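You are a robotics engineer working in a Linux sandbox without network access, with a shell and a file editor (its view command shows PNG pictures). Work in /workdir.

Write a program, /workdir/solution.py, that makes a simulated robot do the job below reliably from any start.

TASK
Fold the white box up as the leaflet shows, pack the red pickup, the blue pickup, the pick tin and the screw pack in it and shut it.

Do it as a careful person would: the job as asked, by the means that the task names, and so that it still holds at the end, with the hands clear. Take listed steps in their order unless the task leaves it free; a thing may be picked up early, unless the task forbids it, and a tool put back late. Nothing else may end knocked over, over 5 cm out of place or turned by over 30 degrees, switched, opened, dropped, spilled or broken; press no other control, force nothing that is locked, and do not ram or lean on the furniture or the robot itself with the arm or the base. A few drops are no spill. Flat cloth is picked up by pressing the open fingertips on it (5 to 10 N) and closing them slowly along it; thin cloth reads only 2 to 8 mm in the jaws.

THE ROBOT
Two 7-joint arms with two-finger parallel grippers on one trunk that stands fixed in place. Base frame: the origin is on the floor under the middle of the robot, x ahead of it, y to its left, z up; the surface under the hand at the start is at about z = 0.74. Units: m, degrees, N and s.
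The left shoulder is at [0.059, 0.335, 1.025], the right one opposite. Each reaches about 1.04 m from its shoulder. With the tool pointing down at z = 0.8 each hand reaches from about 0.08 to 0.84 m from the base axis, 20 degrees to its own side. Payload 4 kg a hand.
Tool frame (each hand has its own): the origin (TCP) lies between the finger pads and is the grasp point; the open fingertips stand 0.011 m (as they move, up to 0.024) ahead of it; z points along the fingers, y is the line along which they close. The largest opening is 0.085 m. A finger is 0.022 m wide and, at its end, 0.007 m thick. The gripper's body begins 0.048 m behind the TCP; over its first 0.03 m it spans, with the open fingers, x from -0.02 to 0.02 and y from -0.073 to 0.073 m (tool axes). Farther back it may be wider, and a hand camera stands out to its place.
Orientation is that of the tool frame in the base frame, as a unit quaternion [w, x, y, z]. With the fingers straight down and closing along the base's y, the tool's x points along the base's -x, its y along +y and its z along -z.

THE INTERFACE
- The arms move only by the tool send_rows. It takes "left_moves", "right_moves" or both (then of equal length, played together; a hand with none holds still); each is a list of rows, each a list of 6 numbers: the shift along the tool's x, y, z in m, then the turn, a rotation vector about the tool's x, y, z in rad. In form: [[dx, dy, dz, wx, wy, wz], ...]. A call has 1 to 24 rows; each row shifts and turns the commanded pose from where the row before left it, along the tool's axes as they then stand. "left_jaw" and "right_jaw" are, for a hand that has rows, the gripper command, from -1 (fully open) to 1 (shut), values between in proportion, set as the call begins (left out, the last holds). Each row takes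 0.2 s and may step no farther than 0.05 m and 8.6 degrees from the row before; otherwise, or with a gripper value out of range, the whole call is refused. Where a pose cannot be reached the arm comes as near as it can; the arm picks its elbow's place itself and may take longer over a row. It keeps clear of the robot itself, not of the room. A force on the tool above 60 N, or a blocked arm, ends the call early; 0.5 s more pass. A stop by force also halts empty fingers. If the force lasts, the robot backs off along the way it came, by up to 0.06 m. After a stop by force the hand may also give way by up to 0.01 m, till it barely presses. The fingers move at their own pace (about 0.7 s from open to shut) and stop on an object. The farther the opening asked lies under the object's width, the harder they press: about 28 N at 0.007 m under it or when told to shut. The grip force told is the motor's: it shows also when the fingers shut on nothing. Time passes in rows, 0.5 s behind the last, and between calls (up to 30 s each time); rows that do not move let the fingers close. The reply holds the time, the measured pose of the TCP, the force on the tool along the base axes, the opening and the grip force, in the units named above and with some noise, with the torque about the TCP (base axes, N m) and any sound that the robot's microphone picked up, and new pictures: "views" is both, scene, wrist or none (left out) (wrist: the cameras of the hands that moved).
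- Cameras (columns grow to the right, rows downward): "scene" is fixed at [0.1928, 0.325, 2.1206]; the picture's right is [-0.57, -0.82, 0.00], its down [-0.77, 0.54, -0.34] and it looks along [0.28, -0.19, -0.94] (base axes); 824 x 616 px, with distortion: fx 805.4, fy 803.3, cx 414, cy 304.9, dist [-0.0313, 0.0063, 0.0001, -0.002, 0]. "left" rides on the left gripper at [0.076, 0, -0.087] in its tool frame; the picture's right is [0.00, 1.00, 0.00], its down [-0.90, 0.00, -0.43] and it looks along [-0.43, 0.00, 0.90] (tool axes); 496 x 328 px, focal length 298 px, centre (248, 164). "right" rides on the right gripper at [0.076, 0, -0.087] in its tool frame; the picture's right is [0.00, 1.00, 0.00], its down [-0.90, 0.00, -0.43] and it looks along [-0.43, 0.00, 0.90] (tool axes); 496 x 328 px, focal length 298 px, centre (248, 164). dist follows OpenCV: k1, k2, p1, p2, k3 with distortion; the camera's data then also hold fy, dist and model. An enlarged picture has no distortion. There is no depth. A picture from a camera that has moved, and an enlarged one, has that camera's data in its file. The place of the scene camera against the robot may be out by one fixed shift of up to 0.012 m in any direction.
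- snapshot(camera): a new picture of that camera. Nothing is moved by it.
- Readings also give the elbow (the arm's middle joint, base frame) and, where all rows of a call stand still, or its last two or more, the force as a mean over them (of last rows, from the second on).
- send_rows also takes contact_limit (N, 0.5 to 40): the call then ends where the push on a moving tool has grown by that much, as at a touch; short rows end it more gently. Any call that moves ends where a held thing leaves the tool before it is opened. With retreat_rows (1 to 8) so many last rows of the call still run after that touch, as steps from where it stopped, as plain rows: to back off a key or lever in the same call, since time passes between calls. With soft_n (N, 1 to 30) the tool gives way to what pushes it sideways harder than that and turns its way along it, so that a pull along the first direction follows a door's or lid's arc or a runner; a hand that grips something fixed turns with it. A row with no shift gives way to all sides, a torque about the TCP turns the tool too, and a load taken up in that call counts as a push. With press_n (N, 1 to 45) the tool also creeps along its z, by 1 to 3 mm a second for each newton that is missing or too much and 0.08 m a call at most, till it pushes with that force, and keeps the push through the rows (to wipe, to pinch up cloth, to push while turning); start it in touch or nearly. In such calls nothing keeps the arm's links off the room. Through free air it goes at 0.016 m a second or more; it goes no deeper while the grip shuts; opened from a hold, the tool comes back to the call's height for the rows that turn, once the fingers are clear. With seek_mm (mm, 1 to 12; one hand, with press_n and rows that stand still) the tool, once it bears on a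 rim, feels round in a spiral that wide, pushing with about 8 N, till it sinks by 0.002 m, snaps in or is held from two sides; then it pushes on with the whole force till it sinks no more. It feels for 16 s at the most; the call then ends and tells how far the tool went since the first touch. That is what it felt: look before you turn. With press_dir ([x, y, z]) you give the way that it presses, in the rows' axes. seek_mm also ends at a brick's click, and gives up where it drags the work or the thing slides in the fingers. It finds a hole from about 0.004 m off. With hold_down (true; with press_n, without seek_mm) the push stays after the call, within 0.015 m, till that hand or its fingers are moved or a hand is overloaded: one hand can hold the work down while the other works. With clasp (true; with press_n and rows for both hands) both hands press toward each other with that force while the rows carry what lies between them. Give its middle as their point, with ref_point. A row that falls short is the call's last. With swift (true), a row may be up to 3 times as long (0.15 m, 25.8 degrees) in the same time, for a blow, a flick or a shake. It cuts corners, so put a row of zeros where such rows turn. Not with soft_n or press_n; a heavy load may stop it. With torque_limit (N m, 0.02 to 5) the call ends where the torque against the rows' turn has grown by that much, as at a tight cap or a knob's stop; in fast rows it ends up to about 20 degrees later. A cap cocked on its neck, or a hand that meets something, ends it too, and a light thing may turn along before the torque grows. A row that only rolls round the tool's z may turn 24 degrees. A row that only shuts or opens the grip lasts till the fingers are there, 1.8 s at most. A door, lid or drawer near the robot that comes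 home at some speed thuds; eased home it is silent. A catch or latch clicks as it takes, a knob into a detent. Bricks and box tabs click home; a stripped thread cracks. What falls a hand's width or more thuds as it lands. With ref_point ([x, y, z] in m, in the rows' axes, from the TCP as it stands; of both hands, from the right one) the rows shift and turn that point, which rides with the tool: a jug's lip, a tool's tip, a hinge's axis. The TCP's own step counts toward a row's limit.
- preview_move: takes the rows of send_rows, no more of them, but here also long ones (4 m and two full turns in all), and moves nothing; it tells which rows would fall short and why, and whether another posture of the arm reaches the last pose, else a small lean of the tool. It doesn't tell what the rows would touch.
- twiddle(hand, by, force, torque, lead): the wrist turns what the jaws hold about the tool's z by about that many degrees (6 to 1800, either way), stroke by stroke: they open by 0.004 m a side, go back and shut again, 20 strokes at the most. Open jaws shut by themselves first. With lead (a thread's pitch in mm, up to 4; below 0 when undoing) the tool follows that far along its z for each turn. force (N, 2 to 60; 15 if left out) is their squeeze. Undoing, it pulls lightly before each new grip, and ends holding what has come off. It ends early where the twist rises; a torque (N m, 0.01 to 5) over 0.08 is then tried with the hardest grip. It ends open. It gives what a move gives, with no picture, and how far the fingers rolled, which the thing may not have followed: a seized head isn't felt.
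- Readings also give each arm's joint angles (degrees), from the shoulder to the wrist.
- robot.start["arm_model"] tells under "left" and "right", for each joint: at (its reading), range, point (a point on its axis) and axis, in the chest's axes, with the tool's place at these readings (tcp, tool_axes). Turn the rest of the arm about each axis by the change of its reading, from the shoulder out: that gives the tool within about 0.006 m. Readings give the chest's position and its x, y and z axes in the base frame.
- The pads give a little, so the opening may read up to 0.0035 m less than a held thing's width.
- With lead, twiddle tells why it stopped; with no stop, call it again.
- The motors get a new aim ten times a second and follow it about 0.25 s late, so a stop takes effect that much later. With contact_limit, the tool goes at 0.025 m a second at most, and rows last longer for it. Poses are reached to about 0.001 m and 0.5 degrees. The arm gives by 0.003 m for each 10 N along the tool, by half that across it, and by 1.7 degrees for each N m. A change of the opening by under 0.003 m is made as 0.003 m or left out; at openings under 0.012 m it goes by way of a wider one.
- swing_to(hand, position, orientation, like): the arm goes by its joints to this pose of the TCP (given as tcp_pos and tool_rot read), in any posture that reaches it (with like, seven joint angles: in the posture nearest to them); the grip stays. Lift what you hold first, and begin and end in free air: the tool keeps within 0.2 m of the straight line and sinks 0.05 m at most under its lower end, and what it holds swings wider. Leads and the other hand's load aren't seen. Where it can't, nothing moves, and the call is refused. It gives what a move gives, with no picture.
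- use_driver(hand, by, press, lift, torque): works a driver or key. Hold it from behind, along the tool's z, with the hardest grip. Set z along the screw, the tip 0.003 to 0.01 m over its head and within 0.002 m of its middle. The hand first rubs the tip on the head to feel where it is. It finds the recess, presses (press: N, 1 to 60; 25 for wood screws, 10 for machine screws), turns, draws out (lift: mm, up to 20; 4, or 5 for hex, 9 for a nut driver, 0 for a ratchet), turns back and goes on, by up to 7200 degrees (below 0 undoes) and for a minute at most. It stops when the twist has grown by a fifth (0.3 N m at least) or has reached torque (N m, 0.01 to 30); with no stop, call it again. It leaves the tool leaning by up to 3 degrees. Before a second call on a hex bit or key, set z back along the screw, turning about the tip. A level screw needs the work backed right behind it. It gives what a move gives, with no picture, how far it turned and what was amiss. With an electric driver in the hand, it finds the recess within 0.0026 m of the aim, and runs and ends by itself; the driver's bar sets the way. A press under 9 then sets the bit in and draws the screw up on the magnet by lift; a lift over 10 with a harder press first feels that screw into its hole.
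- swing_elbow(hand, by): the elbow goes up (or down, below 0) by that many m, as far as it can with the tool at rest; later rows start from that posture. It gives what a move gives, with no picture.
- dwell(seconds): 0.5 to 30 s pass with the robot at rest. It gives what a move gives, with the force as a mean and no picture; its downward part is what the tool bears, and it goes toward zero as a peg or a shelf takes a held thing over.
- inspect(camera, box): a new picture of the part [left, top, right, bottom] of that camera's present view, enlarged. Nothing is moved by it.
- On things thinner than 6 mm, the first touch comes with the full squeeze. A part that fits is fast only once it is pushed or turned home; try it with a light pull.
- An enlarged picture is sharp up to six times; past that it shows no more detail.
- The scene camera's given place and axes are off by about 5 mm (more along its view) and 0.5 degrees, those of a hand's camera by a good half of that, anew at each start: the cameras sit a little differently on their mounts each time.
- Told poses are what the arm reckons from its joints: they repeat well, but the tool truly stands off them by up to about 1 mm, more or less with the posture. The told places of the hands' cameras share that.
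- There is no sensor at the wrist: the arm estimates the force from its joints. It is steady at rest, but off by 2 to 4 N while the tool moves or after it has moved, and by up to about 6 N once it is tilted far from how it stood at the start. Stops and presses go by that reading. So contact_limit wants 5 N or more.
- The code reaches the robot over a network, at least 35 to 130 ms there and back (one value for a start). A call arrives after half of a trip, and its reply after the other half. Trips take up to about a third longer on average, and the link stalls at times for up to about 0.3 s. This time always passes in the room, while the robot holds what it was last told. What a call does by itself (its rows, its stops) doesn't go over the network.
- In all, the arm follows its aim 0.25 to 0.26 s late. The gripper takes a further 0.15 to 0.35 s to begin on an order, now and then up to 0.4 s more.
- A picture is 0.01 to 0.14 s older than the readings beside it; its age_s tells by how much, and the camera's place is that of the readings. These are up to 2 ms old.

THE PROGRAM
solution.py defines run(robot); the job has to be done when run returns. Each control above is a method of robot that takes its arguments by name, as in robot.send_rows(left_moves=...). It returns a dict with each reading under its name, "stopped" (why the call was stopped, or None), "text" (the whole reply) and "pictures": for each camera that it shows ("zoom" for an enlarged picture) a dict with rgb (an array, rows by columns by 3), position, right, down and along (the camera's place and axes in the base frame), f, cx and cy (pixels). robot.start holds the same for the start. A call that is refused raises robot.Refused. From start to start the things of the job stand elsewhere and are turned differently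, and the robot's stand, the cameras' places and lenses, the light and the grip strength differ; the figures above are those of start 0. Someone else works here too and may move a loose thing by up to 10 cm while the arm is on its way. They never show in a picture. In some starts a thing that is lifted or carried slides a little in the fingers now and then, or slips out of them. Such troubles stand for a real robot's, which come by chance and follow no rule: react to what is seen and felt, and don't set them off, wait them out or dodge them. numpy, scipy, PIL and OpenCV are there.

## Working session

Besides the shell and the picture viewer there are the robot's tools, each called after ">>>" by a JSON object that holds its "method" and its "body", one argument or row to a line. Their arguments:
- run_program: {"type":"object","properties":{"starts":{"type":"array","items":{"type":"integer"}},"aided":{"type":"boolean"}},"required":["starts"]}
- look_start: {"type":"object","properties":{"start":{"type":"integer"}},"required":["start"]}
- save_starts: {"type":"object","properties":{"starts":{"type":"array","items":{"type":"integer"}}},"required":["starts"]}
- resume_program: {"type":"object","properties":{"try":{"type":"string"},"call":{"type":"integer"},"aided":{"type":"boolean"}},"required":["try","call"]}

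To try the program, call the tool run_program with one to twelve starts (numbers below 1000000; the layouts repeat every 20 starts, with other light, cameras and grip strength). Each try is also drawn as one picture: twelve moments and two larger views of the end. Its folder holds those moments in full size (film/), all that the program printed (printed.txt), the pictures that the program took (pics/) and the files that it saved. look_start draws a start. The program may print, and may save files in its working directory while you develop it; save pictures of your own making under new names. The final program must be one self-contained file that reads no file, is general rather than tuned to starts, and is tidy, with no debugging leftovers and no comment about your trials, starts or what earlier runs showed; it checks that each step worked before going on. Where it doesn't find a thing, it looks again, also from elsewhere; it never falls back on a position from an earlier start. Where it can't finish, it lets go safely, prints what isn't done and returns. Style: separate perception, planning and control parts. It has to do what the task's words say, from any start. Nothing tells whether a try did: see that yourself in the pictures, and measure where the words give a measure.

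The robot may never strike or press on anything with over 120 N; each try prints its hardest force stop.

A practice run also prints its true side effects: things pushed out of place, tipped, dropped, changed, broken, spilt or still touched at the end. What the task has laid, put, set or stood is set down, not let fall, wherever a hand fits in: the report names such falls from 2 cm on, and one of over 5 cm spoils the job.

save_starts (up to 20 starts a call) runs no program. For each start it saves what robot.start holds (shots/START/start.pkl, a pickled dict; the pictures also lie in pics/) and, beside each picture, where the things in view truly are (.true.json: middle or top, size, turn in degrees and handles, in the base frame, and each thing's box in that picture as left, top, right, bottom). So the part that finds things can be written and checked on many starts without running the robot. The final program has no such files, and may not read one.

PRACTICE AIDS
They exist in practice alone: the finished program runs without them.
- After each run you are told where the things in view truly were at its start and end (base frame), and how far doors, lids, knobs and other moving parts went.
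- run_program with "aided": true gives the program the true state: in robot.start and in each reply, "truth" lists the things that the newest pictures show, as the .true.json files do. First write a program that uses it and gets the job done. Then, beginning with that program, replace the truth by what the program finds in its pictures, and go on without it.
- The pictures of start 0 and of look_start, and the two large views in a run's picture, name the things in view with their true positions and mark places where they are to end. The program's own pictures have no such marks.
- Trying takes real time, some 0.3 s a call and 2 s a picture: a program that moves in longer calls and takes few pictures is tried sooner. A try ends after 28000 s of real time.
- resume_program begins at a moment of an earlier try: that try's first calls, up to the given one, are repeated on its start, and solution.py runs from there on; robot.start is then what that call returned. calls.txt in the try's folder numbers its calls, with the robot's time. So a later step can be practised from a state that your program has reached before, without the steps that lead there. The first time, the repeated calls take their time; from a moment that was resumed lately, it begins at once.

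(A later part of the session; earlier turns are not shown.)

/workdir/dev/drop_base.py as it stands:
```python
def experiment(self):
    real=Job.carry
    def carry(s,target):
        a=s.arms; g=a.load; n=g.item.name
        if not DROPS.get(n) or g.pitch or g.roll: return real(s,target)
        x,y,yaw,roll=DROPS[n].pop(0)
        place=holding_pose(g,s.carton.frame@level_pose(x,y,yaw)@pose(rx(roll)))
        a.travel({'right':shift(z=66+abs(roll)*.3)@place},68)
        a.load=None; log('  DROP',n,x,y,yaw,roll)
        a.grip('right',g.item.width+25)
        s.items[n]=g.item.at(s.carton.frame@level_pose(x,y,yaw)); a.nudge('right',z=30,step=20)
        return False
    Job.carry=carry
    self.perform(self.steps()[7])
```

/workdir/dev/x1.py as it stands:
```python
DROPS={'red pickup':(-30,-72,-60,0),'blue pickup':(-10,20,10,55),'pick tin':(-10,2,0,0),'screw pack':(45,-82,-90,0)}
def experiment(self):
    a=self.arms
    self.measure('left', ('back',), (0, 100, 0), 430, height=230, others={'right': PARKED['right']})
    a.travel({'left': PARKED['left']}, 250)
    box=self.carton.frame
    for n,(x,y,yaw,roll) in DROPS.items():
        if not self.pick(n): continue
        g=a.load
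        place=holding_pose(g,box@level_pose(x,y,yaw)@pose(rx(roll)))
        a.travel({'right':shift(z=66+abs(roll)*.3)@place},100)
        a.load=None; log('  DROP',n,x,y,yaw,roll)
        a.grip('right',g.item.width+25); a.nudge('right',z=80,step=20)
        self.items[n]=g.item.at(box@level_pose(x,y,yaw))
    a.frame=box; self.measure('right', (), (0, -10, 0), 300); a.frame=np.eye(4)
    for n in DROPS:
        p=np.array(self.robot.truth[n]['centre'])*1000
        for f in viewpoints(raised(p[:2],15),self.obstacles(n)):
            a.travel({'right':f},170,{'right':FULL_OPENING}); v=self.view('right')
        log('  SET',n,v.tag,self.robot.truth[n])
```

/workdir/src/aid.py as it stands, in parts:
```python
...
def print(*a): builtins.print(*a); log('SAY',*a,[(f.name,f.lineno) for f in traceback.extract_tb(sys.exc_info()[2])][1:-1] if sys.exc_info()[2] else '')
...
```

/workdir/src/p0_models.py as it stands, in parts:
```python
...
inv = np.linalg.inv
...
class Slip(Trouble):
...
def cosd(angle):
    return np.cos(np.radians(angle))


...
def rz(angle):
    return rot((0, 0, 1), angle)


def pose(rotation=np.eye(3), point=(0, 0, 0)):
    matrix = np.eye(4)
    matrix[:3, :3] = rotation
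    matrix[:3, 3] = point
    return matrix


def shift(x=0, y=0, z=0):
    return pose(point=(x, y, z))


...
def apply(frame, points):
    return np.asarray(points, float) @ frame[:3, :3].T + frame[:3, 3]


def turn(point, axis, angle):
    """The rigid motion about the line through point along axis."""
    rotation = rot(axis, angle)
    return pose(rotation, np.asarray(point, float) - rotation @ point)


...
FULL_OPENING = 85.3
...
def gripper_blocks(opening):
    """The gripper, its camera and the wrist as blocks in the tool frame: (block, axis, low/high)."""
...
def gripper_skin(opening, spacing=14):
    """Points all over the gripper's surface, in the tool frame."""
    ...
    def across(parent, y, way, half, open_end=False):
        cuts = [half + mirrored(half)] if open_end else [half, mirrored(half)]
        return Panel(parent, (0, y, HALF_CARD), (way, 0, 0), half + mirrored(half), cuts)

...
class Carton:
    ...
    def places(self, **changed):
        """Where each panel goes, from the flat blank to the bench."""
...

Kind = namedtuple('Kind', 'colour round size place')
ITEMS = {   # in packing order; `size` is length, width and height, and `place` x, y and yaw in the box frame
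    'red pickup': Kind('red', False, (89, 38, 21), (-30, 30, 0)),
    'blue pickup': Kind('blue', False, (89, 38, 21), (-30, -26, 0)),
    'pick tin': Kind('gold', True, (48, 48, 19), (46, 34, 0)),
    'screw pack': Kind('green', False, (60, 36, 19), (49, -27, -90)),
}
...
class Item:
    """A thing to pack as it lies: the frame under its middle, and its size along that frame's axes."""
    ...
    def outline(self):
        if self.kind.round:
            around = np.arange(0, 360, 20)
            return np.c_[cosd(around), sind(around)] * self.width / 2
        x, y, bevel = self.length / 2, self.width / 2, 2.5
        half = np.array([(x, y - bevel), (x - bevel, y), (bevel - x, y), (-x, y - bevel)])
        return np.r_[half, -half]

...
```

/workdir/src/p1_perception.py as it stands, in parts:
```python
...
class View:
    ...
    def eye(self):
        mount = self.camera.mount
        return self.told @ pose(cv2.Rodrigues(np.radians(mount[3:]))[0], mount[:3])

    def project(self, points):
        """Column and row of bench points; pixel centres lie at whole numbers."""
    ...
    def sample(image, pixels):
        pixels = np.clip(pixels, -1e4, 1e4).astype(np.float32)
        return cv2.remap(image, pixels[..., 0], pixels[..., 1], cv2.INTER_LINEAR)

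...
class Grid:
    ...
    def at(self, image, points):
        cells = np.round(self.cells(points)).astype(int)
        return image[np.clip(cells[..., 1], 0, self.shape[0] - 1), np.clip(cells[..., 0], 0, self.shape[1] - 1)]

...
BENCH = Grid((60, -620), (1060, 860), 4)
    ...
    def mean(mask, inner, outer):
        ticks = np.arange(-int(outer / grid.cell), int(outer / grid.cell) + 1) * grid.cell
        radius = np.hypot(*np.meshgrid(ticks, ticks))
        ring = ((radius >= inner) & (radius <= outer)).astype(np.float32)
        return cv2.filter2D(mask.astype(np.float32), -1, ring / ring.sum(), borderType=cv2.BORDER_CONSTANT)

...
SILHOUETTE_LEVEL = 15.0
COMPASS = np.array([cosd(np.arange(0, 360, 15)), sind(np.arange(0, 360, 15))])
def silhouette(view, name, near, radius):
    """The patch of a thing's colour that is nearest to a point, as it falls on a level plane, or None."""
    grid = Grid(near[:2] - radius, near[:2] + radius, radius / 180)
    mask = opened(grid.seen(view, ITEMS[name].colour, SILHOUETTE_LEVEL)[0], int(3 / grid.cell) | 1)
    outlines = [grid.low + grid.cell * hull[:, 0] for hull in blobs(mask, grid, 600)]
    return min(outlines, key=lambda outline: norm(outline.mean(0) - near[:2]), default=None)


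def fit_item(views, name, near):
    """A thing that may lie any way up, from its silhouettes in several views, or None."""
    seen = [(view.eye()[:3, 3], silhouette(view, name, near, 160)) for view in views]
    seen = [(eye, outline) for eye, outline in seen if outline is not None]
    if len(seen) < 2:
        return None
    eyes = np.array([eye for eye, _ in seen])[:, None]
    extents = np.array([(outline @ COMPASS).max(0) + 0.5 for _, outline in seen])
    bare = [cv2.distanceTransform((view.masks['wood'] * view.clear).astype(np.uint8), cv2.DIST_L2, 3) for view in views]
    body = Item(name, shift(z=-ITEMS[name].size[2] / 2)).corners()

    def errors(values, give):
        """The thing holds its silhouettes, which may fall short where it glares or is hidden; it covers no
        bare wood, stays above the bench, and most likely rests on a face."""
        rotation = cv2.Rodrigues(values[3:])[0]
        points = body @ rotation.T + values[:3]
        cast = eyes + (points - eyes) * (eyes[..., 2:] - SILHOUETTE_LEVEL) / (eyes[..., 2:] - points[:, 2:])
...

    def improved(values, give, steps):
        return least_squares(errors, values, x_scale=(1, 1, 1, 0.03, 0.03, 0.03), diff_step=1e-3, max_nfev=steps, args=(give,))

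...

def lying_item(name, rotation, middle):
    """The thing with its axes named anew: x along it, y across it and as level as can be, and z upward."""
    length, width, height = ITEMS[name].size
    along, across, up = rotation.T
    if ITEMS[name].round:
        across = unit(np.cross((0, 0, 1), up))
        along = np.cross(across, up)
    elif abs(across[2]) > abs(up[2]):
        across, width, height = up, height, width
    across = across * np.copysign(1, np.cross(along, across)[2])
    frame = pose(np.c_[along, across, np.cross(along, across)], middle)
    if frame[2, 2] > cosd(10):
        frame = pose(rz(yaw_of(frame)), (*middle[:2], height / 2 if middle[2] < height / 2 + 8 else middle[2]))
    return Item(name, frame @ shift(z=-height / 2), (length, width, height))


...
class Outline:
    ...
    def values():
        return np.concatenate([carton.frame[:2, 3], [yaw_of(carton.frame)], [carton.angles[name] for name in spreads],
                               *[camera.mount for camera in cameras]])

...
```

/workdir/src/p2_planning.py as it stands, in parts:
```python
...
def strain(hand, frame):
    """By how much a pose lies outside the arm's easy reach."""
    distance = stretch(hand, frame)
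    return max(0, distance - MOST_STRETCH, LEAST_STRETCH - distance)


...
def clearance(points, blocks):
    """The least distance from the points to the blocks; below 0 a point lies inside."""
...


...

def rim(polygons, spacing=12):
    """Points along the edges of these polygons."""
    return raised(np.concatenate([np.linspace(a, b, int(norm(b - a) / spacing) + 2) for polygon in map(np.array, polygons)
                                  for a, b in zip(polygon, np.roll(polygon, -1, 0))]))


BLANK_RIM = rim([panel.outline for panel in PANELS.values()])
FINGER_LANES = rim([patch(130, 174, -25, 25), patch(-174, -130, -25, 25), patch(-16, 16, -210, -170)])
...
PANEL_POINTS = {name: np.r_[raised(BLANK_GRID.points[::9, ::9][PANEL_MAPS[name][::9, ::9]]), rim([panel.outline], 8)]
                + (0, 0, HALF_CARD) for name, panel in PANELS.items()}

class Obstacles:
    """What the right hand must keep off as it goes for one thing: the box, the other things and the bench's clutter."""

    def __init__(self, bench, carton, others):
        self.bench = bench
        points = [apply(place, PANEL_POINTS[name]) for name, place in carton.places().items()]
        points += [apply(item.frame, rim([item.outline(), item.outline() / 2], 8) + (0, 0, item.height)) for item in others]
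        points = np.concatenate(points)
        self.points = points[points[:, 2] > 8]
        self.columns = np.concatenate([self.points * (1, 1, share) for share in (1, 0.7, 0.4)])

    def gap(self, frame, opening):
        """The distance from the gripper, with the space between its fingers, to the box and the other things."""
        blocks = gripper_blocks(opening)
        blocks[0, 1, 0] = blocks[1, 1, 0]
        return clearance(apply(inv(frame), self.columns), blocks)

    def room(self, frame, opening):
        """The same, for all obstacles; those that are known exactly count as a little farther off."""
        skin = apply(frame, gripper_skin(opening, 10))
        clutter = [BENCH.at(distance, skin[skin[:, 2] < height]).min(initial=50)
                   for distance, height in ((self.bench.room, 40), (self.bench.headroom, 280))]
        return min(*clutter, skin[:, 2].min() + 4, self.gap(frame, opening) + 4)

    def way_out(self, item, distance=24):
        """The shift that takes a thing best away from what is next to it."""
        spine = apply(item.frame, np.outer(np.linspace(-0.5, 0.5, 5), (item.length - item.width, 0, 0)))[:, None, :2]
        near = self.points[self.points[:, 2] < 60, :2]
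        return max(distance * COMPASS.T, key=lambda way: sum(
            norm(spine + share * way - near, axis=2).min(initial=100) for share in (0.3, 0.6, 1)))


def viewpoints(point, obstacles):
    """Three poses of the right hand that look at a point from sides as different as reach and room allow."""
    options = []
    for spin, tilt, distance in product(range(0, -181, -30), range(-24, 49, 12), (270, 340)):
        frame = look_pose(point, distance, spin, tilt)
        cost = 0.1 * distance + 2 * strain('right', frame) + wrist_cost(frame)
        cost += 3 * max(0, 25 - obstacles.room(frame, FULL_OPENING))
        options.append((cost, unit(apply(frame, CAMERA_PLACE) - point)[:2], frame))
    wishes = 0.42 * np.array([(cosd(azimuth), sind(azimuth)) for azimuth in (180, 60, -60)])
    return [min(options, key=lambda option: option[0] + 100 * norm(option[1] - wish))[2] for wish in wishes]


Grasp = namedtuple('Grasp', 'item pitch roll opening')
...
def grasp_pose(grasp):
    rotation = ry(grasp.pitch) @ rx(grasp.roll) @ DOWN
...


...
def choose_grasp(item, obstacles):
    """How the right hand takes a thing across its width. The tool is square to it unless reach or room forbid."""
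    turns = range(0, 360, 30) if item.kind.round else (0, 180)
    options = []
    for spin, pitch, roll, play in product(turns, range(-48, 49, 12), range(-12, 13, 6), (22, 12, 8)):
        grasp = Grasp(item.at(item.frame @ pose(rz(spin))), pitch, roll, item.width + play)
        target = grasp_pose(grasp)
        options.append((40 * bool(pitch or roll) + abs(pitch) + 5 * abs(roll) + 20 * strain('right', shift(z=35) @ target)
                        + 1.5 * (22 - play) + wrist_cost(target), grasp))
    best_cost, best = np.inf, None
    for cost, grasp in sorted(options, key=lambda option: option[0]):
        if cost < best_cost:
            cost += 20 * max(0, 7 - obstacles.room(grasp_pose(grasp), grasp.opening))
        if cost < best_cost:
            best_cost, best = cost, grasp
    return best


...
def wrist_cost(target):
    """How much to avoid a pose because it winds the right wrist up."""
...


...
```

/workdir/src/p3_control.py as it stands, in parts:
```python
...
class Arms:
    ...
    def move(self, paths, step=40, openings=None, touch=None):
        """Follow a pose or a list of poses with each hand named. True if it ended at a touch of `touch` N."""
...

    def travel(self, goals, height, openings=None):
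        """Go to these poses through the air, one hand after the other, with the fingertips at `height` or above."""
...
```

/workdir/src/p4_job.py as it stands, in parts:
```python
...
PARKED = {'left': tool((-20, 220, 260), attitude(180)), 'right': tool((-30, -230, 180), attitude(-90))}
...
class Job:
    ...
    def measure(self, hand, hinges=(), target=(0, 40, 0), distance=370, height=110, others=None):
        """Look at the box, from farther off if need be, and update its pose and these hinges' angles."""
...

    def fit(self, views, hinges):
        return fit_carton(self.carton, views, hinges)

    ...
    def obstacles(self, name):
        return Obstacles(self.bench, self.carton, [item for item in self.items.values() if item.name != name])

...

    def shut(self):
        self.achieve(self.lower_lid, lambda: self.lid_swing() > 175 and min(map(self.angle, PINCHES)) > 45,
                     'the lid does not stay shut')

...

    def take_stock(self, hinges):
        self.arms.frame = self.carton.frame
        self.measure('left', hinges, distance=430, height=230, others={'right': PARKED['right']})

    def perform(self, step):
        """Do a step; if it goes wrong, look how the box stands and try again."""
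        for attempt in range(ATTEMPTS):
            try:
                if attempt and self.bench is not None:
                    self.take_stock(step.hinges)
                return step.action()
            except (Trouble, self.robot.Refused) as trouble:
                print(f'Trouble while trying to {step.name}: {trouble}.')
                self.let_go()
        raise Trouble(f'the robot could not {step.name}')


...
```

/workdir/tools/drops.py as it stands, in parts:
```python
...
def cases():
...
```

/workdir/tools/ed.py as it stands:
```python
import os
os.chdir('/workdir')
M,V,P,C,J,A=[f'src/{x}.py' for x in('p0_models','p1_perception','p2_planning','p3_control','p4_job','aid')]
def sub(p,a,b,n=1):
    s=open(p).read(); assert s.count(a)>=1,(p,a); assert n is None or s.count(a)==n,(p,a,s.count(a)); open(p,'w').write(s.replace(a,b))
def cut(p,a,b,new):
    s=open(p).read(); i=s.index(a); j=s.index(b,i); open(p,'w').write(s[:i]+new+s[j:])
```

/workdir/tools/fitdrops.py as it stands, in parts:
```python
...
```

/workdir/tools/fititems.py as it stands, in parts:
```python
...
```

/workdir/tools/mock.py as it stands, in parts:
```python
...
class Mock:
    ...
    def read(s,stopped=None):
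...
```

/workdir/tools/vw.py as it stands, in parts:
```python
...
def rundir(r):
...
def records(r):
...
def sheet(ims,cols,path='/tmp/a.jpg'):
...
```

```bash
cd /workdir; python3 - <<'EOF'
exec(open('/workdir/tools/ed.py').read())
cut(V,"    bare = [cv2","    def improved(",'''    bare = [cv2.distanceTransform(((view.masks['wood'] + view.masks['card']) * view.clear).astype(np.uint8), cv2.DIST_L2, 3)
            for view in views]
    item = Item(name, shift(z=-ITEMS[name].size[2] / 2))
    edges = rim([item.outline()], 15)
    body = np.r_[edges - (0, 0, item.height / 2), edges + (0, 0, item.height / 2)]

    def errors(values, give):
        """The thing holds its silhouettes, which may fall short where it glares or is hidden; it covers no
        bare wood, stays above the bench, and most likely rests on a face."""
        rotation = cv2.Rodrigues(values[3:])[0]
        points = body @ rotation.T + values[:3]
        cast = eyes + (points - eyes) * (eyes[..., 2:] - SILHOUETTE_LEVEL) / (eyes[..., 2:] - points[:, 2:])
        excess = ((cast[..., :2] @ COMPASS).max(1) - extents).ravel()
        on_wood = np.concatenate([view.sample(depth, view.project(points)[None])[0] for view, depth in zip(views, bare)])
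        slant = np.sort(np.abs(rotation[2]))[:2]
        return np.r_[np.minimum(excess, W1 * give * np.tanh(np.abs(excess) / give)), W2 * give * np.tanh(on_wood / give),
                     3 * min(points[:, 2].min(), 0), W3 * give * np.tanh(16 * slant / give)]

''')
s=open(P).read(); i=s.index('def rim('); j=s.index('BLANK_RIM ='); r=s[i:j]; open(P,'w').write(s[:i]+s[j:])
sub(M,"Kind = namedtuple",r+"Kind = namedtuple")
sub(V,"def fit_item(","import os\nW1,W2,W3=eval(os.environ.get('W','.5,.6,2'))\ndef fit_item(")
EOF
for w in .5,.6,2 .7,.7,3 ; do echo W=$w; (W=$w python3 tools/fitdrops.py > /tmp/o1 &  W=$w python3 tools/fititems.py 069.32 069.33 069.34 069.35 069.38 > /tmp/o2; wait); cut -c1-130 /tmp/o1 /tmp/o2; done
```

```text
W=.5,.6,2
074 red pickup tilt 41 yaw 90.0 | [0, -2, 0] yaw 91 tilt 41 (89, 38, 21) [0.82, 0.96, -2.05, 3.0, 51.64] 1.9s
074 blue pickup tilt 0 yaw 166.0 | [1, -2, 9] yaw 164 tilt 15 (89, 38, 21) [0.91, 1.0, -1.14, 3.0, 72.54] 1.9s
074 pick tin tilt 180 yaw -138.0 | [0, -3, 10] yaw -152 tilt 0 (48, 48, 19) [0.92, 1.0, 0.0, 2.0, 69.63] 1.6s
074 screw pack tilt 0 yaw 112.0 | [0, -1, 2] yaw 112 tilt 0 (60, 36, 19) [0.97, 0.86, -2.66, 3.0, 51.9] 1.8s
075 red pickup tilt 180 yaw -4.0 | [1, 0, 0] yaw 176 tilt 0 (89, 38, 21) [0.56, 1.0, -1.13, 3.0, 13.63] 2.0s
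075 blue pickup tilt 180 yaw 2.0 | [6, 2, 21] yaw -2 tilt 35 (89, 38, 21) [0.85, 0.99, -2.28, 3.0, 65.81] 1.8s
075 pick tin tilt 180 yaw 90.0 | [0, 0, 0] yaw 82 tilt 0 (48, 48, 19) [0.93, 0.88, -2.23, 2.0, 55.55] 2.3s
075 screw pack tilt 0 yaw -30.0 | [0, 0, 2] yaw 151 tilt 0 (60, 36, 19) [1.17, 0.83, -3.4, 3.0, 54.93] 1.9s
073 red pickup tilt 90 yaw -21.0 | [1, -2, 2] yaw 7 tilt 88 (89, 38, 21) [0.78, 1.0, -1.09, 3.0, 39.53] 1.8s
069.42 blue pickup tilt 90 yaw 118.0 | [1, -3, 0] yaw 118 tilt 0 (89, 21, 38) [0.79, 1.0, -0.82, 3.0, 36.14] 1.8s
076 red pickup tilt 11 yaw 121.0 | [-1, 0, 0] yaw 120 tilt 10 (89, 38, 21) [0.67, 0.97, -1.85, 3.0, 27.76] 1.9s
076 pick tin tilt 180 yaw -80.0 | [1, 2, 6] yaw 47 tilt 0 (48, 48, 19) [0.84, 1.0, -0.77, 3.0, 54.88] 1.8s
076 blue pickup tilt 0 yaw 5.0 | [1, 1, -2] yaw 5 tilt 0 (89, 38, 21) [0.57, 1.0, -0.86, 3.0, 31.53] 2.0s
069.32 [1, 0, 0] 0 | [4, 1, 0] 0 | [2, 2, 0] -0 | [2, 1, 0] 0 2.3s
069.33 [1, 4, 0] -1 | [0, 0, 0] -1 | [2, 3, 0] -0 | [1, 3, 0] -1 2.4s
069.34 [1, 0, 0] -0 | [-1, 1, 0] -2 | NONE | NONE 0.0s
069.35 NONE | [3, 3, 0] -0 | [-1, 1, 0] -0 | [2, 0, 0] 1 1.9s
069.38 [-1, 0, 0] -1 | [0, -1, 0] 1 | [-2, 0, 0] -0 | [-1, 0, 0] -0 2.2s
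W=.7,.7,3
074 red pickup tilt 41 yaw 90.0 | [0, -2, 0] yaw 91 tilt 42 (89, 38, 21) [0.99, 0.94, -2.18, 3.0, 77.93] 1.7s
074 blue pickup tilt 0 yaw 166.0 | [1, -2, 11] yaw 166 tilt 43 (89, 21, 38) [1.19, 0.97, -1.55, 3.0, 120.12] 1.7s
074 pick tin tilt 180 yaw -138.0 | [1, -4, 9] yaw -47 tilt 0 (48, 48, 19) [1.27, 1.0, 0.0, 2.0, 106.67] 1.6s
074 screw pack tilt 0 yaw 112.0 | [0, -1, 2] yaw 112 tilt 0 (60, 36, 19) [1.1, 0.86, -2.69, 3.0, 66.87] 1.7s
075 red pickup tilt 180 yaw -4.0 | [1, 0, 0] yaw 176 tilt 0 (89, 38, 21) [0.76, 1.0, -1.37, 3.0, 23.93] 1.9s
075 blue pickup tilt 180 yaw 2.0 | [6, 3, 22] yaw -3 tilt 37 (89, 38, 21) [1.16, 0.97, -1.94, 3.0, 108.53] 1.8s
075 pick tin tilt 180 yaw 90.0 | [0, 0, 0] yaw 53 tilt 0 (48, 48, 19) [0.97, 0.79, -2.49, 2.0, 68.29] 1.6s
075 screw pack tilt 0 yaw -30.0 | [0, 0, 2] yaw 151 tilt 0 (60, 36, 19) [1.21, 0.79, -3.46, 3.0, 59.45] 1.6s
073 red pickup tilt 90 yaw -21.0 | [1, -2, 1] yaw 3 tilt 87 (89, 38, 21) [1.02, 1.0, -1.45, 3.0, 62.08] 1.8s
069.42 blue pickup tilt 90 yaw 118.0 | [1, -2, 0] yaw 118 tilt 0 (89, 21, 38) [1.08, 1.0, -1.45, 3.0, 61.32] 1.7s
076 red pickup tilt 11 yaw 121.0 | [-1, 0, 0] yaw 120 tilt 11 (89, 38, 21) [0.83, 0.93, -2.57, 3.0, 45.11] 1.7s
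076 pick tin tilt 180 yaw -80.0 | [1, 2, -2] yaw 50 tilt 0 (48, 48, 19) [1.16, 1.0, -0.71, 3.0, 89.04] 1.7s
076 blue pickup tilt 0 yaw 5.0 | [1, 1, -2] yaw -175 tilt 0 (89, 38, 21) [0.79, 1.0, -1.0, 3.0, 48.25] 1.8s
069.32 [1, 0, 0] 0 | [4, 1, 0] 1 | [2, 2, 0] 0 | [3, 1, 0] 2 2.3s
069.33 [1, 4, 0] -1 | [-2, 0, 0] -2 | [2, 3, 0] -0 | [1, 3, 0] -1 2.1s
069.34 [1, 0, 0] -0 | [2, 2, 0] -3 | NONE | NONE 0.0s
069.35 NONE | [3, 3, 0] -1 | [0, 1, 0] -0 | [2, 0, 0] 1 2.2s
069.38 [-1, 0, 0] -1 | [0, -2, 0] 1 | [-2, 0, 0] 0 | [-1, 0, 0] -0 2.3s
```

```bash
cd /workdir; python3 - <<'EOF'
exec(open('/workdir/tools/ed.py').read())
cut(V,"import os\n","def lying_item(",'''class Silhouettes:
    """How well a thing's pose, given by its middle and a rotation vector, suits what some views show of it."""

    def __init__(self, name, views, outlines):
        self.views = views
        self.eyes = np.array([view.eye()[:3, 3] for view in views])[:, None]
        self.extents = np.array([(outline @ COMPASS).max(0) + 0.5 for outline in outlines])
        backgrounds = [(view.masks['wood'] + view.masks['card']) * view.clear for view in views]
        self.depths = [cv2.distanceTransform(mask.astype(np.uint8), cv2.DIST_L2, 3) for mask in backgrounds]
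        item = Item(name, np.eye(4))
        self.body = np.concatenate([rim([item.outline()], 15) + (0, 0, side * item.height / 2) for side in (-1, 1)])

    def points(self, values):
        return self.body @ cv2.Rodrigues(values[3:])[0].T + values[:3]

    def excess(self, points):
        """By how much the thing would stand out of its silhouettes, all round each."""
        cast = self.eyes + (points - self.eyes) * (self.eyes[..., 2:] - SILHOUETTE_LEVEL) / (self.eyes[..., 2:] - points[:, 2:])
        return ((cast[..., :2] @ COMPASS).max(1) - self.extents).ravel()

    def errors(self, values, give):
        """The thing must fill its silhouettes and stay above the bench.

        Less surely, it stands out of them nowhere, covers neither wood nor card, and rests on a face.
        """
        points = self.points(values)
        excess, lowest = self.excess(points), points[:, 2].min()
        covered = np.concatenate([view.sample(depth, view.project(points)[None])[0] for view, depth in zip(self.views, self.depths)])
        unrest = np.r_[16 * np.sort(np.abs(cv2.Rodrigues(values[3:])[0][2]))[:2], max(lowest - 3, 0) / 3]
        doubts = [weight * give * np.tanh(error / give) for weight, error in ((0.5, excess), (0.6, covered), (2, unrest))]
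        return np.concatenate([np.minimum(excess, 0), [3 * min(lowest, 0)], *doubts])

    def improved(self, values, give, steps):
        return least_squares(self.errors, values, x_scale=(1, 1, 1, 0.03, 0.03, 0.03), diff_step=1e-3, max_nfev=steps, args=(give,))


def fit_item(views, name, near):
    """A thing that may lie any way up, from views of it from several sides, or None."""
    outlines = {view: silhouette(view, name, near, 160) for view in views}
    outlines = {view: outline for view, outline in outlines.items() if outline is not None}
    if len(outlines) < 2:
        return None
    model = Silhouettes(name, list(outlines), outlines.values())
    middle = np.mean([outline.mean(0) for outline in outlines.values()], 0)
    guesses = [np.r_[middle, 25, Rotation.from_euler('xyz', angles, degrees=True).as_rotvec()]
               for angles in product((1, 45, 89, 135), (1, -40, 40, 89), range(5, 180, 20))]
    rough = sorted((model.improved(guess, 8, 5) for guess in guesses), key=lambda fit: fit.cost)
    best = min((model.improved(fit.x, 2, 30) for fit in rough[:16]), key=lambda fit: fit.cost).x
    excess = model.excess(model.points(best))
    global DBG; DBG = excess.min(), np.mean(excess < 3)
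    if excess.min() < -6 or np.mean(excess < 3) < 0.35:
        return None
    return lying_item(name, cv2.Rodrigues(best[3:])[0], best[:3])


''')
cut(P,"class Obstacles:","    def way_out(",'''class Obstacles:
    """What the right hand must keep off as it goes for one thing."""

    def __init__(self, bench, carton, others, left_hand):
        self.bench = bench
        points = [apply(place, PANEL_POINTS[name]) for name, place in carton.places().items()]
        points += [apply(item.frame, rim([item.outline(), item.outline() / 2], 8) + (0, 0, item.height)) for item in others]
        points = np.concatenate(points)
        self.points = points[points[:, 2] > 8]
        columns = [self.points * (1, 1, share) for share in (1, 0.7, 0.4)]
        self.solid = np.concatenate([*columns, apply(left_hand, gripper_skin(FULL_OPENING))])

    def gap(self, frame, opening):
        """The distance from the gripper, with the space between its fingers, to all whose shape is known."""
        blocks = gripper_blocks(opening)
        blocks[0, 1, 0] = blocks[1, 1, 0]
        return min(clearance(apply(inv(frame), self.solid), blocks), apply(frame, gripper_skin(opening))[:, 2].min())

    def room(self, frame, opening):
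        """The same with the bench's clutter, which is known less well and so counts as a little nearer."""
        skin = apply(frame, gripper_skin(opening, 10))
        return min(self.gap(frame, opening), *(BENCH.at(distance, skin[skin[:, 2] < height]).min(initial=50) - 4
                                               for distance, height in ((self.bench.room, 40), (self.bench.headroom, 280))))

''')
sub(P,"3 * max(0, 25 - obstacles.room(frame, FULL_OPENING))","3 * max(0, 40 - obstacles.room(frame, FULL_OPENING))")
cut(P,"    turns = range(0, 360, 30)","    best_cost, best = np.inf",'''    turns = range(0, 360, 30) if item.kind.round else (0, 180)
    options = []
    for flip, spin in product((0, 180), turns):
        turned = item.at(item.frame @ turn((0, 0, item.height / 2), (1, 0, 0), flip) @ pose(rz(spin)))
        for pitch, roll, play in product(range(-48, 49, 12), range(-12, 13, 6), (22, 12, 8)):
            grasp = Grasp(turned, pitch, roll, item.width + play)
            target = grasp_pose(grasp)
            if target[2, 2] < -cosd(60):
                options.append((40 * bool(pitch or roll) + abs(pitch) + 5 * abs(roll) + 1.5 * (22 - play) + wrist_cost(target)
                                + 20 * strain('right', shift(z=35) @ target), grasp))
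''')
sub(P,"20 * max(0, 7 - obstacles.room(grasp_pose","20 * max(0, 3 - obstacles.room(grasp_pose")
sub(J,"""        return Obstacles(self.bench, self.carton, [item for item in self.items.values() if item.name != name])""","""        others = [item for item in self.items.values() if item.name != name]
        return Obstacles(self.bench, self.carton, others, self.arms.aims['left'])""")
EOF
python3 tools/fitdrops.py | cut -c1-120
```

```text
074 red pickup tilt 41 yaw 90.0 | [0, -2, 0] yaw 91 tilt 41 (89, 38, 21) [-2.1, 0.83] 1.8s
074 blue pickup tilt 0 yaw 166.0 | NONE [-0.66, 0.28] 1.8s
074 pick tin tilt 180 yaw -138.0 | [1, -2, -2] yaw 55 tilt 0 (48, 48, 19) [-0.18, 0.54] 1.5s
074 screw pack tilt 0 yaw 112.0 | [0, -1, 2] yaw 112 tilt 0 (60, 36, 19) [-2.74, 0.89] 1.7s
075 red pickup tilt 180 yaw -4.0 | [1, 0, 0] yaw 176 tilt 0 (89, 38, 21) [-1.07, 0.92] 1.8s
075 blue pickup tilt 180 yaw 2.0 | [6, 2, 21] yaw -2 tilt 35 (89, 38, 21) [-2.24, 0.43] 2.0s
075 pick tin tilt 180 yaw 90.0 | [0, 0, 0] yaw 83 tilt 0 (48, 48, 19) [-2.37, 1.0] 1.3s
075 screw pack tilt 0 yaw -30.0 | [0, 0, 2] yaw 149 tilt 0 (60, 36, 19) [-3.51, 0.97] 1.7s
073 red pickup tilt 90 yaw -21.0 | [0, -2, 2] yaw 34 tilt 88 (89, 21, 38) [-0.94, 0.58] 1.9s
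069.42 blue pickup tilt 90 yaw 118.0 | [1, -3, 0] yaw 118 tilt 0 (89, 21, 38) [-0.24, 0.58] 1.8s
076 red pickup tilt 11 yaw 121.0 | [-1, 0, 0] yaw 120 tilt 10 (89, 38, 21) [-1.9, 0.97] 1.7s
076 pick tin tilt 180 yaw -80.0 | [0, 1, -2] yaw 57 tilt 0 (48, 48, 19) [-0.35, 0.67] 1.8s
076 blue pickup tilt 0 yaw 5.0 | [1, 1, -2] yaw 5 tilt 0 (89, 38, 21) [-0.83, 0.92] 1.9s
```

```bash
cd /workdir; python3 - <<'EOF'
exec(open('/workdir/tools/ed.py').read())
sub(V,"    global DBG; DBG = excess.min(), np.mean(excess < 3)\n","")
sub(V,"elif abs(across[2]) > abs(up[2]):","elif abs(across[2]) > abs(up[2]) + 0.15:")
EOF
(echo "DROPS={'red pickup':[(0,-88,-90,0),(0,-64,-90,0)],'blue pickup':[(0,-86,0,0),(-20,-46,0,0)],'pick tin':[(20,-80,0,0),(-20,22,0,0)],'screw pack':[(0,0,-60,0),(50,-72,-70,0)]}"; cat dev/drop_base.py) > dev/x1.py; ./mk from=069.41:7 exp=dev/x1.py last=7
```

```text
resume 069_start41 call 267
```

>>> {"method": "resume_program", "body": {
  "try": "069_start41",
  "call": 267,
  "aided": true
}}

```text
start 41: the program ran to its end; ended at 1301 s after 400 calls; force stops 0; side effects: none; picture: runs/077_start41/film.png
truly, at the start (base frame, m): white box middle [0.449, 0.265, 0.741], turned 1.0 degrees; red pickup middle [0.398, -0.108, 0.75], turned 76.0 degrees; white box inside top [0.449, 0.267, 0.743], turned 1.0 degrees; blue pickup middle [0.393, 0.034, 0.75], turned 104.0 degrees; pick tin middle [0.692, -0.027, 0.749], turned 80.0 degrees; screw pack middle [0.517, -0.022, 0.749], turned 7.0 degrees; cream dome knob middle [0.53, -0.175, 0.749], turned 90.0 degrees; cream dome knob middle [0.6, -0.175, 0.749], turned 90.0 degrees; cream dome knob middle [0.46, -0.175, 0.749], turned 90.0 degrees; control pot middle [0.509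, -0.239, 0.756], turned -102.0 degrees; control pot middle [0.579, -0.241, 0.756], turned -85.0 degrees; control pot middle [0.439, -0.241, 0.756], turned -82.0 degrees; jack socket middle [0.645, -0.24, 0.755], turned -96.0 degrees; white box back wall middle [0.447, 0.366, 0.741], turned to -0.0 degrees (shut 90.0, open 0.0); white box right side middle [0.56, 0.268, 0.741], turned to 0.0 degrees (shut 90.0, open 0.0); white box front wall middle [0.452, 0.164, 0.741], turned to -0.0 degrees (shut 90.0, open 0.0)
truly, at the end (base frame, m): white box middle [0.474, 0.142, 0.741], turned 4.0 degrees; red pickup middle [0.447, 0.175, 0.753], turned 5.0 degrees; white box inside top [0.474, 0.144, 0.743], turned 4.0 degrees; blue pickup middle [0.444, 0.117, 0.753], turned 3.0 degrees; pick tin middle [0.518, 0.179, 0.752], turned -114.0 degrees; screw pack middle [0.525, 0.119, 0.752], turned -87.0 degrees; white box wall top middle [0.479, 0.069, 0.79], turned to 79.9 degrees (shut 90.0, open 0.0); white box inner wall middle [0.479, 0.073, 0.767], turned to 99.1 degrees (shut 90.0, open 0.0); white box front wall middle [0.479, 0.066, 0.766], turned to 89.5 degrees (shut 90.0, open 0.0); white box lid flap middle [0.455, 0.392, 0.843], turned to 59.9 degrees (shut 90.0, open 0.0); white box left side middle [0.387, 0.136, 0.766], turned to 90.0 degrees (shut 90.0, open 0.0); white box right side middle [0.56, 0.149, 0.766], turned to 88.8 degrees (shut 90.0, open 0.0); white box left back ear middle [0.408, 0.214, 0.765], turned to 84.0 degrees (shut 90.0, open 0.0); white box right back ear middle [0.528, 0.223, 0.766], turned to 83.0 degrees (shut 90.0, open 0.0); white box back wall middle [0.466, 0.24, 0.752], turned to 26.2 degrees (shut 90.0, open 0.0); white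 box left lid wing middle [0.368, 0.316, 0.808], turned to 56.7 degrees (shut 90.0, open 0.0)
truly, parts that move: white box back wall turns from 90 (shut) to 0 (open) degrees: -0 at the start, -0 to 39 on the way, 26.2 at the end; white box right side turns from 90 (shut) to 0 (open) degrees: 0 at the start, 0 to 89.9 on the way, 88.8 at the end; white box front wall turns from 90 (shut) to 0 (open) degrees: -0 at the start, -0 to 89.5 on the way, 89.5 at the end; white box left side turns from 90 (shut) to 0 (open) degrees: 90 at the start, 90 to 90 on the way, 90 at the end; white box wall top turns from 90 (shut) to 0 (open) degrees: 79.4 at the start, 79.4 to 79.9 on the way, 79.9 at the end; white box inner wall turns from 90 (shut) to 0 (open) degrees: 99.6 at the start, 99.1 to 99.6 on the way, 99.1 at the end; white box left back ear turns from 90 (shut) to 0 (open) degrees: 86.9 at the start, 84 to 86.9 on the way, 84 at the end; white box lid flap turns from 90 (shut) to 0 (open) degrees: 60.1 at the start, 59.9 to 60.1 on the way, 59.9 at the end
Trouble while trying to pack the things: the hands are in each other's way.
DONE
```

```bash
cd /workdir; ./ps last 'DROP|LOCATE|PICK|PLACED|SAY|FAIL|STOP|PLAN|draw' 170
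```

```text
 PICK red pickup True pitch0 roll0 open60 yaw-104 room9 gap9.8
 DROP red pickup 0 -88 -90 0
 LOCATE 290_locate red pickup [510 8 26] yaw139 up[-17 21 96] (89, 38, 21) TRUE [511 9 24] -40 162 [89 38 21]
 PICK red pickup True pitch0 roll0 open60 yaw-41 room2 gap2.3
 DROP red pickup 0 -64 -90 0
 LOCATE 309_locate red pickup [470 79 46] yaw93 up[-2 82 57] (89, 38, 21) TRUE [470 81 46] -89 125 [89 38 21]
 PICK red pickup True pitch36 roll0 open60 yaw-87 room8 gap8.3
 PLAN choose_parking [396 -56 -87]
 PICK red pickup True pitch0 roll0 open60 yaw-88 room9 gap9.8
 PLACED red pickup 1 [-0 0 -0]
 PICK blue pickup True pitch0 roll0 open60 yaw-45 room9 gap9.8
 DROP blue pickup 0 -86 0 0
 LOCATE 355_locate blue pickup [472 -18 10] yaw-176 up[0 0 100] (89, 38, 21) TRUE [471 -16 10] -175 180 [89 38 21]
 PICK blue pickup True pitch0 roll0 open60 yaw-176 room3 gap3.9
 DROP blue pickup -20 -46 0 0
 LOCATE 375_locate blue pickup [453 101 10] yaw176 up[0 0 100] (89, 38, 21) TRUE [454 103 13] -3 180 [89 38 21]
 PICK blue pickup True pitch0 roll-6 open46 yaw-4 room2 gap2.8
 PLAN choose_parking [420 -44 -3]
 PICK blue pickup True pitch0 roll0 open60 yaw-3 room9 gap9.8
 PLACED blue pickup 3 [-2 0 179]
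 PICK pick tin True pitch0 roll0 open70 yaw-60 room11 gap11.0
 DROP pick tin 20 -80 0 0
 LOCATE 421_locate pick tin [490 -31 25] yaw89 up[1 99 14] (48, 48, 19) TRUE [489 -29 24] 176 85 [48 48 19]
SAY Trouble while trying to pack the things: the hands are in each other's way. [('pack', 1968), ('pick', 2215), ('pick', 1915)]
 LOCATE 450_locate pick tin [490 -31 25] yaw90 up[0 99 13] (48, 48, 19) TRUE [489 -29 24] 176 85 [48 48 19]
 PICK pick tin True pitch48 roll0 open70 yaw-90 room4 gap4.1
 PLAN choose_parking [444 -68 -90]
 PICK pick tin True pitch0 roll0 open70 yaw-60 room6 gap6.7
 DROP pick tin -20 22 0 0
 LOCATE 481_locate pick tin [456 202 26] yaw-63 up[44 -88 18] (48, 48, 19) TRUE [455 204 27] -160 102 [48 48 19]
489 pick:1916 r [460 200 29] e[3 4 1] F[-1 0 -1] w60 STOP row 6 (right hand): changed by as much as was asked; the commanded p bk=26
 PICK pick tin False pitch-48 roll0 open60 yaw-63 room1 gap1.9
 LOCATE 497_locate pick tin [455 204 25] yaw-64 up[43 -89 11] (48, 48, 19) TRUE [455 204 27] -160 102 [48 48 19]
505 pick:1916 r [459 203 28] e[3 5 2] F[-3 2 -2] w60 STOP row 6 (right hand): changed by as much as was asked; the commanded p
 PICK pick tin False pitch-48 roll0 open60 yaw-64 room0 gap0.8
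 LOCATE 513_locate pick tin [455 205 25] yaw-56 up[55 -82 16] (48, 48, 19) TRUE [455 206 27] -159 102 [48 48 19]
521 pick:1916 r [462 203 31] e[3 5 1] F[-2 2 -0] w60 STOP row 6 (right hand): changed by as much as was asked; the commanded p
 PICK pick tin False pitch-48 roll0 open60 yaw-56 room0 gap0.2
 LOCATE 529_locate pick tin [455 208 25] yaw-56 up[56 -82 14] (48, 48, 19) TRUE [455 209 27] -157 102 [48 48 19]
 PICK pick tin True pitch-48 roll0 open60 yaw-56 room0 gap0.1
 PLAN choose_parking [432 -32 -55]
542 carry:1948 r [433 -30 17] e[0 3 -0] F[-2 -0 4] w46 g18 STOP row 5 (right hand): changed by as much as was asked; the commanded p
 LOCATE 550_locate pick tin [436 -32 10] yaw-90 up[0 0 100] (48, 48, 19) TRUE [435 -31 9] -178 180 [48 48 19]
 PICK pick tin True pitch0 roll0 open70 yaw-60 room5 gap5.4
 LOCATE 586_locate pick tin [518 177 10] yaw67 up[0 0 100] (48, 48, 19) TRUE [518 178 12] -114 180 [48 48 19]
 PLACED pick tin 2 [2 -1 62]
 LOCATE 599_locate screw pack [533 -76 10] yaw54 up[0 0 100] (60, 36, 19) TRUE [533 -74 9] 52 0 [60 36 19]
 PICK screw pack True pitch0 roll0 open58 yaw-126 room9 gap9.6
 DROP screw pack 0 0 -60 0
 LOCATE 618_locate screw pack [473 142 36] yaw124 up[0 0 100] (60, 36, 19) TRUE [474 145 33] 123 0 [60 36 19]
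 PICK screw pack True pitch0 roll0 open58 yaw-56 room14 gap14.6
 DROP screw pack 50 -72 -70 0
 LOCATE 637_locate screw pack [512 128 24] yaw100 up[4 -38 93] (60, 36, 19) TRUE [513 130 23] -81 159 [60 36 19]
 PICK screw pack True pitch-12 roll0 open58 yaw-80 room2 gap2.8
 PLAN choose_parking [516 -32 -80]
650 carry:1948 r [516 -28 12] e[0 4 -0] F[-1 -1 2] w36 g24 STOP row 5 (right hand): changed by as much as was asked; the commanded p
 PICK screw pack True pitch0 roll0 open58 yaw-82 room9 gap9.6
 PLACED screw pack 3 [1 2 178]
```

```bash
cd /workdir; python3 - <<'EOF'
exec(open('/workdir/tools/ed.py').read())
sub(J,"""        self.measure('left', ('back',), (0, 100, 0), 430, height=230, others={'right': PARKED['right']})
        self.arms.travel({'left': PARKED['left']}, 250)
""","""        self.take_stock(('back',))
        self.arms.travel({'left': shift(z=80) @ PARKED['left']}, 250)
""")
sub(J,"""    def shut(self):
""","""    def shut(self):
        self.take_stock(('back',))
""")
cut(J,"    def take_stock(","    def perform(","")
sub(J,"    def fit(self, views","""    def take_stock(self, hinges):
        \"\"\"Look at the whole box, with the right hand out of the way.\"\"\"
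        self.arms.frame = self.carton.frame
        self.measure('left', hinges, (0, 80, 0), 430, height=230, others={'right': PARKED['right']})

    def fit(self, views""")
s=open('dev/drop_base.py').read()
s=s.replace("x,y,yaw,roll=DROPS[n].pop(0)","x,y,yaw,roll,*h=DROPS[n].pop(0)").replace("        a.load=None;","        if h: a.move({'right':shift(z=h[0])@place},step=5,touch=7)\n        a.load=None;")
open('dev/drop_base.py','w').write(s)
EOF
(echo "DROPS={'red pickup':[(0,-100,0,0,40),(-30,-46,0,0,42)],'blue pickup':[(-62,0,-90,0,42),(-20,-46,0,0,42)],'pick tin':[(55,-40,-45,0,42)],'screw pack':[(63,-25,-90,0,42)]}"; cat dev/drop_base.py) | sed 's/    self.perform(self.steps()\[7\])/    self.perform(self.steps()[7])/' > dev/x1.py; ./mk from=069.41:7 exp=dev/x1.py
```

```text
resume 069_start41 call 267
```

>>> {"method": "resume_program", "body": {
  "try": "069_start41",
  "call": 267,
  "aided": true
}}

```text
start 41: the program ran to its end; ended at 812 s after 137 calls; force stops 0; side effects: none; picture: runs/078_start41/film.png
truly, at the start (base frame, m): white box middle [0.449, 0.265, 0.741], turned 1.0 degrees; red pickup middle [0.398, -0.108, 0.75], turned 76.0 degrees; white box inside top [0.449, 0.267, 0.743], turned 1.0 degrees; blue pickup middle [0.393, 0.034, 0.75], turned 104.0 degrees; pick tin middle [0.692, -0.027, 0.749], turned 80.0 degrees; screw pack middle [0.517, -0.022, 0.749], turned 7.0 degrees; cream dome knob middle [0.53, -0.175, 0.749], turned 90.0 degrees; cream dome knob middle [0.6, -0.175, 0.749], turned 90.0 degrees; cream dome knob middle [0.46, -0.175, 0.749], turned 90.0 degrees; control pot middle [0.509, -0.239, 0.756], turned -102.0 degrees; control pot middle [0.579, -0.241, 0.756], turned -85.0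 degrees; control pot middle [0.439, -0.241, 0.756], turned -82.0 degrees; jack socket middle [0.645, -0.24, 0.755], turned -96.0 degrees; white box back wall middle [0.447, 0.366, 0.741], turned to -0.0 degrees (shut 90.0, open 0.0); white box right side middle [0.56, 0.268, 0.741], turned to 0.0 degrees (shut 90.0, open 0.0); white box front wall middle [0.452, 0.164, 0.741], turned to -0.0 degrees (shut 90.0, open 0.0)
truly, at the end (base frame, m): white box middle [0.468, 0.14, 0.741], turned 0.0 degrees; red pickup middle [0.435, 0.094, 0.753], turned 178.0 degrees; white box inside top [0.468, 0.142, 0.743], turned 0.0 degrees; blue pickup middle [0.49, -0.102, 0.75], turned 134.0 degrees; pick tin middle [0.692, -0.027, 0.749], turned 80.0 degrees; screw pack middle [0.517, -0.022, 0.749], turned 7.0 degrees; white box wall top middle [0.467, 0.067, 0.79], turned to 79.4 degrees (shut 90.0, open 0.0); white box front wall middle [0.467, 0.063, 0.766], turned to 89.5 degrees (shut 90.0, open 0.0); white box inner wall middle [0.467, 0.07, 0.767], turned to 99.6 degrees (shut 90.0, open 0.0); white box lid flap middle [0.468, 0.368, 0.875], turned to 60.0 degrees (shut 90.0, open 0.0); white box right side middle [0.555, 0.14, 0.766], turned to 88.7 degrees (shut 90.0, open 0.0); cream dome knob middle [0.46, -0.175, 0.749], turned 90.0 degrees; cream dome knob middle [0.53, -0.175, 0.749], turned 90.0 degrees; white box left side middle [0.381, 0.14, 0.766], turned to 90.0 degrees (shut 90.0, open 0.0); cream dome knob middle [0.6, -0.175, 0.749], turned 90.0 degrees; white box left lid wing middle [0.376, 0.306, 0.827], turned to 56.7 degrees (shut 90.0, open 0.0)
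truly, parts that move: white box back wall turns from 90 (shut) to 0 (open) degrees: -0 at the start, -0 to 39 on the way, 36.7 at the end; white box right side turns from 90 (shut) to 0 (open) degrees: 0 at the start, 0 to 88.7 on the way, 88.7 at the end; white box front wall turns from 90 (shut) to 0 (open) degrees: -0 at the start, -0 to 89.5 on the way, 89.5 at the end; white box left side turns from 90 (shut) to 0 (open) degrees: 90 at the start, 90 to 90 on the way, 90 at the end; white box wall top turns from 90 (shut) to 0 (open) degrees: 79.4 at the start, 79.4 to 79.4 on the way, 79.4 at the end; white box inner wall turns from 90 (shut) to 0 (open) degrees: 99.6 at the start, 99.6 to 99.6 on the way, 99.6 at the end; white box left back ear turns from 90 (shut) to 0 (open) degrees: 86.9 at the start, 86.7 to 86.9 on the way, 86.7 at the end; white box lid flap turns from 90 (shut) to 0 (open) degrees: 60.1 at the start, 60 to 60.1 on the way, 60 at the end
Trouble while trying to pack the things: the hands are in each other's way.
Trouble while trying to pack the things: the hands are in each other's way.
Trouble while trying to pack the things: the hands are in each other's way.
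FAIL 7 Trouble('the robot could not pack the things')
```

```bash
cd /workdir; ./ps last 'DROP|LOCATE|PICK|PLACED|SAY|FAIL|STOP|PLAN|draw' 150
```

```text
 PICK red pickup True pitch0 roll0 open60 yaw-104 room9 gap9.8
 DROP red pickup 0 -100 0 0
 LOCATE 291_locate red pickup [466 25 10] yaw-179 up[0 0 100] (89, 38, 21) TRUE [466 26 10] -179 0 [89 38 21]
 PICK red pickup True pitch0 roll6 open46 yaw1 room2 gap2.5
 PLAN choose_parking [408 -32 1]
304 carry:1953 r [408 -30 11] e[1 1 0] F[-1 -0 3] w39 g33 STOP row 5 (right hand): changed by as much as was asked; the commanded p
 PICK red pickup True pitch0 roll0 open60 yaw-0 room9 gap9.8
315 stow:1985 r [436 92 51] e[-0 1 0] F[-2 1 1] w38 g26 STOP row 5 (right hand): changed by as much as was asked; the commanded p
 DROP red pickup -30 -46 0 0
 LOCATE 323_locate red pickup [433 93 22] yaw179 up[3 71 71] (89, 38, 21) TRUE [435 94 13] 178 0 [89 38 21]
SAY Trouble while trying to pack the things: the hands are in each other's way. [('pack', 1973), ('pick', 2217), ('pick', 1920)]
 LOCATE 351_locate red pickup [433 93 27] yaw-179 up[7 -59 81] (89, 21, 38) TRUE [435 94 13] 178 0 [89 38 21]
358 draw_clear:1935 r [434 84 53] e[-0 2 -1] F[-1 1 2] w0 
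359 draw_clear:1936 r [435 83 27] e[1 1 -1] F[-0 1 2] w0 
360 draw_clear:1938 r [434 83 98] e[0 1 -0] F[-1 -1 -1] w0 
 PICK red pickup False pitch0 roll0 open33 yaw-179 room-7 gap-7.3
 LOCATE 366_locate red pickup [434 93 24] yaw-179 up[3 71 70] (89, 38, 21) TRUE [435 94 13] 178 0 [89 38 21]
SAY Trouble while trying to pack the things: the hands are in each other's way. [('pack', 1973), ('pick', 2217), ('pick', 1920)]
 LOCATE 394_locate red pickup [434 93 22] yaw179 up[3 71 70] (89, 38, 21) TRUE [435 94 13] 178 0 [89 38 21]
SAY Trouble while trying to pack the things: the hands are in each other's way. [('pack', 1973), ('pick', 2217), ('pick', 1920)]
FAIL 7 Trouble('the robot could not pack the things') [('<lambda>', 2235), ('experiment', 2262)]
```

```bash
cd /workdir; ./ps last '^3(1[6-9]|2[0-9]|3[0-3])|SAY' 220 | head -24; python3 - <<'EOF'
exec(open('/workdir/tools/vw.py').read())
R=[r for r in records('078') if 'locate' in r['tag']][3:9]
sheet([r['picture']['rgb'] for r in R[:3]],3)
calls=pickle.load(open(rundir('078')+'/calls.pkl','rb'))
for k in (329,330,331):
    if k in calls:
        c,items,frame,aims=pickle.loads(calls[k][1]); print(k,aims['left'][:3,3],aims['right'][:3,3],aims['right'][:3,2])
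EOF
```

```text
316 stow:1985 r [436 92 51] e[-0 1 0] F[-2 1 2] w63 
317 stow:1985 r [437 92 80] e[1 1 -1] F[0 2 -0] w63 
318 sight:1903 r [0 -30 166] e[1 1 -0] F[-2 1 -1] w85 
321 locate:1648 r [400 93 148] e[1 1 -1] F[0 -0 3] w85 
324 locate:1648 r [460 125 148] e[0 1 -0] F[-1 -1 1] w85 
327 locate:1648 r [464 27 131] e[-0 1 -1] F[-0 2 -2] w85 ffe=90
SAY Trouble while trying to pack the things: the hands are in each other's way. [('pack', 1973), ('pick', 2217), ('pick', 1920)]
330 let_go:2069 l [446 347 339] e[0 -0 0] F[1 -0 1] w85 
331 let_go:2069 r [463 27 131] e[-0 1 -1] F[0 2 -1] w85 
332 let_go:2071 r [483 -6 163] e[-0 1 -1] F[-1 2 -3] w85 
333 let_go:2072 r [483 -6 200] e[0 0 -1] F[-3 2 -3] w85 
SAY Trouble while trying to pack the things: the hands are in each other's way. [('pack', 1973), ('pick', 2217), ('pick', 1920)]
SAY Trouble while trying to pack the things: the hands are in each other's way. [('pack', 1973), ('pick', 2217), ('pick', 1920)]
329 [446.4 347.  363.9] [473.6  10.3 147.4] [-0.4  0.7 -0.6]
330 [446.4 347.  363.9] [473.6  10.3 147.4] [-0.4  0.7 -0.6]
331 [446.4 347.  363.9] [473.6  10.3 147.3] [-0.4  0.7 -0.6]
```

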